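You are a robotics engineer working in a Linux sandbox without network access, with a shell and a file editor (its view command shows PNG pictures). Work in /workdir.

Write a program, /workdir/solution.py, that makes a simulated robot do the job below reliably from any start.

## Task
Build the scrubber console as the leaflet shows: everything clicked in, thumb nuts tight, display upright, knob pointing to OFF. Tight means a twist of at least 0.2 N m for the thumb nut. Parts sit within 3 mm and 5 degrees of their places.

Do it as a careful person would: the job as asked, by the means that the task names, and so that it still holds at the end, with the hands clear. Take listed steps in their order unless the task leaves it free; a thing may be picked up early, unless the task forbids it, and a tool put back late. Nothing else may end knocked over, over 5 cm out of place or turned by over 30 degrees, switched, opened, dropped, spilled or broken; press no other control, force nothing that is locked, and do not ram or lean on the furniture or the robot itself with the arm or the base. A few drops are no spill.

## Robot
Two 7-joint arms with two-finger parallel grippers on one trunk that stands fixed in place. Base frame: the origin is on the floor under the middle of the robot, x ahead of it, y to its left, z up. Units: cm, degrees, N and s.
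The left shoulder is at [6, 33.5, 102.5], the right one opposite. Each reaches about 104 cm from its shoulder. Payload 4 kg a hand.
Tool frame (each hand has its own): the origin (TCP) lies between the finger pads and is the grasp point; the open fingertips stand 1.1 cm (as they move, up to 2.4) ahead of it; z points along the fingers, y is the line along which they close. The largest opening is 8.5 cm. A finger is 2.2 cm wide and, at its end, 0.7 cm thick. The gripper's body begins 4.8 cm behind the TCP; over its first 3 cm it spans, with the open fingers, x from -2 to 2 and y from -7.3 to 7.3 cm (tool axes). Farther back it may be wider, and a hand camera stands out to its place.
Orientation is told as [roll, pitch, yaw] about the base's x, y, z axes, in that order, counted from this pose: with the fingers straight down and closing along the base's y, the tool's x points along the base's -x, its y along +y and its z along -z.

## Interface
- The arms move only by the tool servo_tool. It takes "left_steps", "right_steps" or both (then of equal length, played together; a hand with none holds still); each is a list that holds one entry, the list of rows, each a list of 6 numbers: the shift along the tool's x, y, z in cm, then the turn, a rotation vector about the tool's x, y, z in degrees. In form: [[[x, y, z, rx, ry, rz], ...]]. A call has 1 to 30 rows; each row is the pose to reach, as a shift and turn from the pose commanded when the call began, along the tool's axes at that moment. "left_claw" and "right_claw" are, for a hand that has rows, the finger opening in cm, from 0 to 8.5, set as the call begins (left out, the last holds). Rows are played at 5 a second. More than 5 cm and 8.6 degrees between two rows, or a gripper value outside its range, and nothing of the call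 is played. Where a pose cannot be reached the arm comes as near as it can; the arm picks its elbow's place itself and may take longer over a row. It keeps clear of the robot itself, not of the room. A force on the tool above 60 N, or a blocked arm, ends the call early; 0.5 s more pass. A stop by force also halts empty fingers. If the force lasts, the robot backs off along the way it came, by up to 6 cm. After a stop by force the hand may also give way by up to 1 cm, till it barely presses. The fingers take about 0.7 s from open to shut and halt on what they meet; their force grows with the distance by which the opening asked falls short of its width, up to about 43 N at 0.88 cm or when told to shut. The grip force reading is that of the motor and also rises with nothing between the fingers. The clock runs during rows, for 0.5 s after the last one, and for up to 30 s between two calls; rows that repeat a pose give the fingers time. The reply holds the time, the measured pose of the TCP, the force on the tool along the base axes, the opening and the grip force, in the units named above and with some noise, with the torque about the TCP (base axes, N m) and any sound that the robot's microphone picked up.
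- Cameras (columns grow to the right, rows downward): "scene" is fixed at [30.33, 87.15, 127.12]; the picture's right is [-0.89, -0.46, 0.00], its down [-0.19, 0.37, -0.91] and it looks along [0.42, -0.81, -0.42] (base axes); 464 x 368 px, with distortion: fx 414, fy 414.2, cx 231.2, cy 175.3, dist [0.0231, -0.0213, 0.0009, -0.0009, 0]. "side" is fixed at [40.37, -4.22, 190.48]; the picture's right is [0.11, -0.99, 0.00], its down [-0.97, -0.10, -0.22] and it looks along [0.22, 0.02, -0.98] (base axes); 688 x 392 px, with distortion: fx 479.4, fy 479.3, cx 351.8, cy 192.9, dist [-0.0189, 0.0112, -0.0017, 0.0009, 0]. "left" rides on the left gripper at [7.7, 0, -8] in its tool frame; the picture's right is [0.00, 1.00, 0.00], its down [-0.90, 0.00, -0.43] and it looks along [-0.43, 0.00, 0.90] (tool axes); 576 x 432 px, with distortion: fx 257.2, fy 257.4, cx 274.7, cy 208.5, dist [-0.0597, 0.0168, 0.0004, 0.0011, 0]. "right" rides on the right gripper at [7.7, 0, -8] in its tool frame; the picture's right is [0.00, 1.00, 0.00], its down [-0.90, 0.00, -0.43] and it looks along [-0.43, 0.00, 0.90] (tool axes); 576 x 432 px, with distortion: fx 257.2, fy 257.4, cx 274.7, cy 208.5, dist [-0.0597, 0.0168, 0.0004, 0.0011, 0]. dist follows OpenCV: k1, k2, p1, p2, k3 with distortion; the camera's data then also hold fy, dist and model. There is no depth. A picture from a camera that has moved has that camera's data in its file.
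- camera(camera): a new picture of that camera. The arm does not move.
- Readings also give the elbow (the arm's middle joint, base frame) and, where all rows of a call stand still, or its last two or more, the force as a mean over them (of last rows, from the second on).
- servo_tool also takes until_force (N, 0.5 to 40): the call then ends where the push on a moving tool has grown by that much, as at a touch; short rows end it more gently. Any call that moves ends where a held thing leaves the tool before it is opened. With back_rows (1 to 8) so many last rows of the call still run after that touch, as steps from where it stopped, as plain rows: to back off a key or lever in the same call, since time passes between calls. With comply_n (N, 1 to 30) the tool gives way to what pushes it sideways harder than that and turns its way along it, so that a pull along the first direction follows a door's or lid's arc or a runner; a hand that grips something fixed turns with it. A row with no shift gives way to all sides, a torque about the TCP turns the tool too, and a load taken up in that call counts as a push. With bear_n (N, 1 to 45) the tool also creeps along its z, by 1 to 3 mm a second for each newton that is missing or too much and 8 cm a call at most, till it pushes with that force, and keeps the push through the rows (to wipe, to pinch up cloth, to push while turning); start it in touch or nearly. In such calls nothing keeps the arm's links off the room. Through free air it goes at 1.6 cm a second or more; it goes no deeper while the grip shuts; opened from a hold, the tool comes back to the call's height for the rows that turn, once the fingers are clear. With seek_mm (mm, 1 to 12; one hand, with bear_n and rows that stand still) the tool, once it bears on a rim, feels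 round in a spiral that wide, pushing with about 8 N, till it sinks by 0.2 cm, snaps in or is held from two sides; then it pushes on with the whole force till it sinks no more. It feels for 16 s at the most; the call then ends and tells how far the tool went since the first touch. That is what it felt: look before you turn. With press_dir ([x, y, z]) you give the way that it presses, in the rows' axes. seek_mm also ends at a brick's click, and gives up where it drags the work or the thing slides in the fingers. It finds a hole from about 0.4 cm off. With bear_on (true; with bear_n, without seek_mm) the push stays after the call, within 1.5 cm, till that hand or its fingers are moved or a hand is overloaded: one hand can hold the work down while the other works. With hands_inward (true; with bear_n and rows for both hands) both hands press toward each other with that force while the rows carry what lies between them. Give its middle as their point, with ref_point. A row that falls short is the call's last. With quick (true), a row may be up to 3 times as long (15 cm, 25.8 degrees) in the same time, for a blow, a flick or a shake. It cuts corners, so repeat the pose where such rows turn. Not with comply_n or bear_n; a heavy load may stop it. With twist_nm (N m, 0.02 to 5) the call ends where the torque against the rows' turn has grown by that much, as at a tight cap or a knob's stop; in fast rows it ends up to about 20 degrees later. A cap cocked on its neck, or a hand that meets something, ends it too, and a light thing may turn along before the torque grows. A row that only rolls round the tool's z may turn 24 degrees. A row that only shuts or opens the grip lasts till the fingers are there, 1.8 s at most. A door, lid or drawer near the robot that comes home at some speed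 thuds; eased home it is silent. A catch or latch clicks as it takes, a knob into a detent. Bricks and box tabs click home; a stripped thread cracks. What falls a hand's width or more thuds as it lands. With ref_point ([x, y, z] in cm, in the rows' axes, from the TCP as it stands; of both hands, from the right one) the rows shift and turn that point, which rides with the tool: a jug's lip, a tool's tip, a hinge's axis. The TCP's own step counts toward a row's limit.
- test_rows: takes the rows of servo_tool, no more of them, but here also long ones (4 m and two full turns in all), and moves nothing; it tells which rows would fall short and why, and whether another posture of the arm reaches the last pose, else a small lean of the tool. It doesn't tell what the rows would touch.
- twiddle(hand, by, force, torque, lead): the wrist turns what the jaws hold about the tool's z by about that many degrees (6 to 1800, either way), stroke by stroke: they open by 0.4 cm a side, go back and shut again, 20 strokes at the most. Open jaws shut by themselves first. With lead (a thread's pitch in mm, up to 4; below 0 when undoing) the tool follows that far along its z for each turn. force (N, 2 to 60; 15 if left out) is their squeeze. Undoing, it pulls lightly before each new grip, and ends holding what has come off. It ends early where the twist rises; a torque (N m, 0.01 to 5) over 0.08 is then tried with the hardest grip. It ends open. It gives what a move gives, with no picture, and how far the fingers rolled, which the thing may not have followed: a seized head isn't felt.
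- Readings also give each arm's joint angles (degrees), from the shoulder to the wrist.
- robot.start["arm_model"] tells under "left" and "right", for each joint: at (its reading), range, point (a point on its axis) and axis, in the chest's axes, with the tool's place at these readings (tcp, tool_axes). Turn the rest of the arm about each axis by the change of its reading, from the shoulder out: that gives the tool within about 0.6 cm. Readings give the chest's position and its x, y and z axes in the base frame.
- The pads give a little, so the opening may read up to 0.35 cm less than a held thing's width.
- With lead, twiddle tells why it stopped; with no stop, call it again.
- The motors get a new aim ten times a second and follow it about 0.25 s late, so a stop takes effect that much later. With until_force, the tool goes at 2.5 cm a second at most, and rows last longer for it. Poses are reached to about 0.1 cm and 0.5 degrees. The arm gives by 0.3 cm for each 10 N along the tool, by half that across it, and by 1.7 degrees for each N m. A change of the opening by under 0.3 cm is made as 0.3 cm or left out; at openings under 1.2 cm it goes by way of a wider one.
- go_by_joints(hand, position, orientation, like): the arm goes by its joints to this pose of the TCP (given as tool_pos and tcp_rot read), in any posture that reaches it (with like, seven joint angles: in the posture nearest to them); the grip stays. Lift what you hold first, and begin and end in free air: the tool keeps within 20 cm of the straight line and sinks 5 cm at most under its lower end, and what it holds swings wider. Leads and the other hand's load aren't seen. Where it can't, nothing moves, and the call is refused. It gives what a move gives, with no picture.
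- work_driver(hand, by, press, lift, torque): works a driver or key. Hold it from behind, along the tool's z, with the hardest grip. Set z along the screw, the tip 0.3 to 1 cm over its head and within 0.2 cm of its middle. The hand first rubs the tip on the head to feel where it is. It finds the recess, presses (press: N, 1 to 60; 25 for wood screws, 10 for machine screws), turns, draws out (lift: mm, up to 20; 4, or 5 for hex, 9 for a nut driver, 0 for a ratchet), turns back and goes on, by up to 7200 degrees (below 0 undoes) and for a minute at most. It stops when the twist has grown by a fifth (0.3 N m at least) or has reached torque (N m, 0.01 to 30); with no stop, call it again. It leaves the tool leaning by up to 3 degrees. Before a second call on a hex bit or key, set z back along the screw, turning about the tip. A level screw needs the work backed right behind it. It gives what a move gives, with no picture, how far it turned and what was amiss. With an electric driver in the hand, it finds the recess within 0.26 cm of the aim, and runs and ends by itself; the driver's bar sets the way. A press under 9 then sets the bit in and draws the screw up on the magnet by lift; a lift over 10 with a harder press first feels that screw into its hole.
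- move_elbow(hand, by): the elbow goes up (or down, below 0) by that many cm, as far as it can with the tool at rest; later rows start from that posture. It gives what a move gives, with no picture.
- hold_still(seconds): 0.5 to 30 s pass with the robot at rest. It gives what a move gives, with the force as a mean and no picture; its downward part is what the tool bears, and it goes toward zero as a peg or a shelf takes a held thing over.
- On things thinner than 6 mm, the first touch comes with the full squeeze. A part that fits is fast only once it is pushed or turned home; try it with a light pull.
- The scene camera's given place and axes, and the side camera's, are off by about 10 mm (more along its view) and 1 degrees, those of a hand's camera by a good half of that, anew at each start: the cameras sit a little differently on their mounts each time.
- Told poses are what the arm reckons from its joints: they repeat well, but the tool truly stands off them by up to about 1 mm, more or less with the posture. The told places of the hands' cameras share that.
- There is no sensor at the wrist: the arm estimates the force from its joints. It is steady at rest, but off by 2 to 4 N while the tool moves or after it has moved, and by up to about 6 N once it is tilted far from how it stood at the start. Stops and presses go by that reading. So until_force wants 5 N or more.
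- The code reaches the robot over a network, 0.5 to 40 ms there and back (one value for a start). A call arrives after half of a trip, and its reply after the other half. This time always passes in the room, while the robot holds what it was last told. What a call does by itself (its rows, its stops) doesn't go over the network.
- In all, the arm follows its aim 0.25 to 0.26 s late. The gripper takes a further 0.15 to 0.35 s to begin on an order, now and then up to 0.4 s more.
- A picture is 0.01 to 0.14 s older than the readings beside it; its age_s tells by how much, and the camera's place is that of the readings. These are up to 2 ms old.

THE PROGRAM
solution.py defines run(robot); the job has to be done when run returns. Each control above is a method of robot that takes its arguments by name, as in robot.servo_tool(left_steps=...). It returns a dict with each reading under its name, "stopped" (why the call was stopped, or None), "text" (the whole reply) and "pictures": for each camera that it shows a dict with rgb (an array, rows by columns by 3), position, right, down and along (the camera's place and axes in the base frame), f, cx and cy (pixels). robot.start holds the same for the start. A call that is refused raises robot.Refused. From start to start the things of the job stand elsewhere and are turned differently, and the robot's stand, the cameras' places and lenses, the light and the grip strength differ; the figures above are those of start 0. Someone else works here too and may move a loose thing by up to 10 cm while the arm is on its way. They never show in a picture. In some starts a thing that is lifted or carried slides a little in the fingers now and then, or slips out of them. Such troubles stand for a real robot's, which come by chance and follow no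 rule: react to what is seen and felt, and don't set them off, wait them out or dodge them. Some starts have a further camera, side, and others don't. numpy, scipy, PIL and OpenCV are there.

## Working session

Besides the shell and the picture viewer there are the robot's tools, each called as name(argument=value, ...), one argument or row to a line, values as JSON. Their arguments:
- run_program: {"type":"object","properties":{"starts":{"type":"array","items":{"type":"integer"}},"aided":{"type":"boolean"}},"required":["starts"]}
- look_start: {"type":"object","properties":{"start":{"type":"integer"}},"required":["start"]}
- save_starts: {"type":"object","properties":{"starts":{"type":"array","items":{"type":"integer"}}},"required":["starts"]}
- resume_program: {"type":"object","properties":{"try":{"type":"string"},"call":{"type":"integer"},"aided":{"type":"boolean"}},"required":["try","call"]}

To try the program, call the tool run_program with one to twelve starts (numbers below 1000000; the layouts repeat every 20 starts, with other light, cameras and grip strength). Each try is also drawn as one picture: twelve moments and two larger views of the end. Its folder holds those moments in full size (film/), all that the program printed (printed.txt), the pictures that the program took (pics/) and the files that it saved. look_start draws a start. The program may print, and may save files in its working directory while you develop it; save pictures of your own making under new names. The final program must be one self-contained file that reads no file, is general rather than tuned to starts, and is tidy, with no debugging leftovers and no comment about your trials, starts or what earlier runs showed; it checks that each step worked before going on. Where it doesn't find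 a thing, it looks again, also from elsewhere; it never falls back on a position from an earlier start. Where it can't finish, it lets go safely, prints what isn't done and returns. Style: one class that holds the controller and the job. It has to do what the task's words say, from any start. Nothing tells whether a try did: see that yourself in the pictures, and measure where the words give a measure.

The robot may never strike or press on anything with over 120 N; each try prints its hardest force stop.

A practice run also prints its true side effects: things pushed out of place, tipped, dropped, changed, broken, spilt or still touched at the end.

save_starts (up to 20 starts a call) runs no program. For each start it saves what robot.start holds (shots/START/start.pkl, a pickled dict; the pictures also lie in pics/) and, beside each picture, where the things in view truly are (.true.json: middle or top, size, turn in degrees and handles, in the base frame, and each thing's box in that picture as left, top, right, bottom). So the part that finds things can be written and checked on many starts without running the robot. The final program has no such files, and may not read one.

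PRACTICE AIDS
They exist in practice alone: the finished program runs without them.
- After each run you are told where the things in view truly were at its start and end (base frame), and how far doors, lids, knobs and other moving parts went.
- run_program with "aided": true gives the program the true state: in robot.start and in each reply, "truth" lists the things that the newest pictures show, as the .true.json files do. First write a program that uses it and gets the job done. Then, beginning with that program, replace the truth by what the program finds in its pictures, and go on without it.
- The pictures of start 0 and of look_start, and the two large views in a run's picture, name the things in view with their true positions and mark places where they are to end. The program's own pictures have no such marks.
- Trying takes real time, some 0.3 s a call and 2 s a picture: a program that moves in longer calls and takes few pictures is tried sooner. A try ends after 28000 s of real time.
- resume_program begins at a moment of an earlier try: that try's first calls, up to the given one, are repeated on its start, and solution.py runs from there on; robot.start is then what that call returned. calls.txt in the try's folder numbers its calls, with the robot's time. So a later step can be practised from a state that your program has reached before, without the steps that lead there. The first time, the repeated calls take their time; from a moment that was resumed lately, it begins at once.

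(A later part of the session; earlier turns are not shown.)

View /workdir/runs/049_start93/film.png

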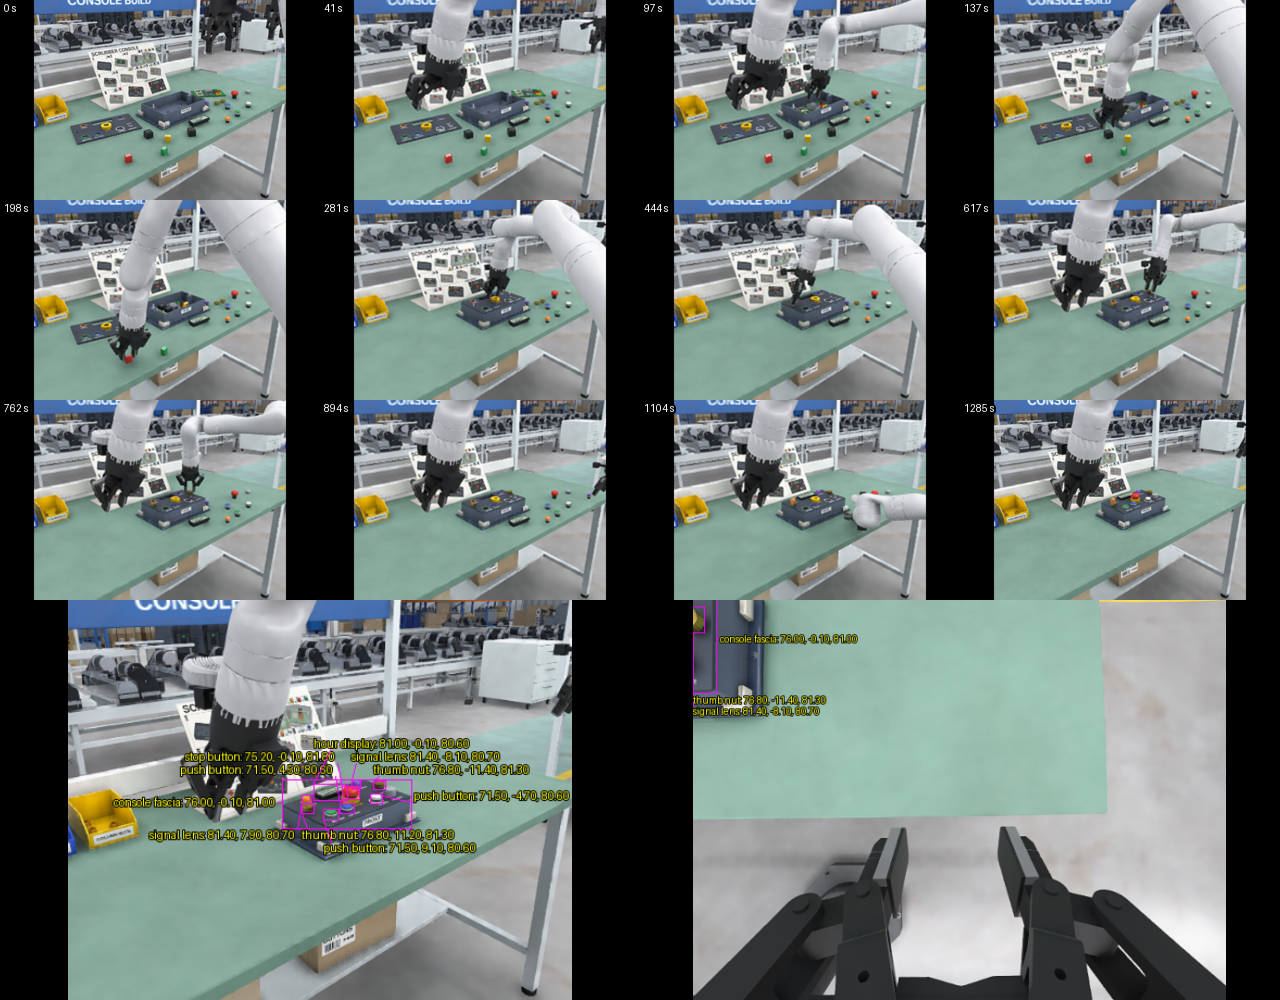

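View /workdir/v/last049.png

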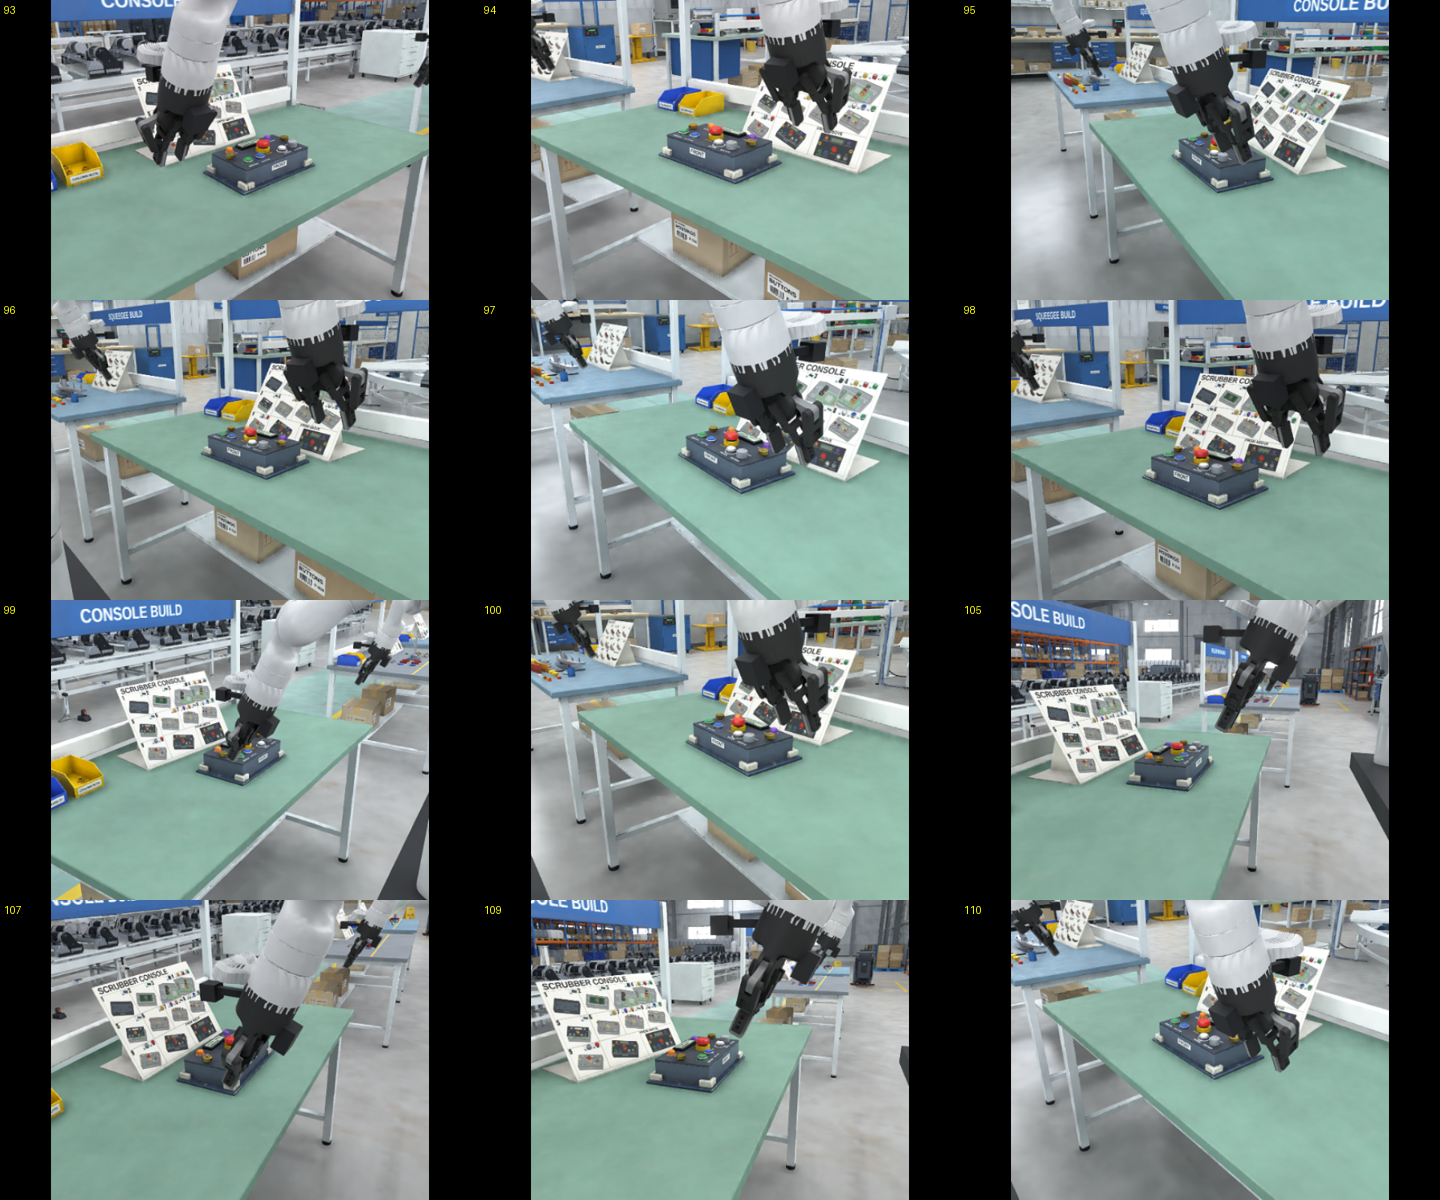

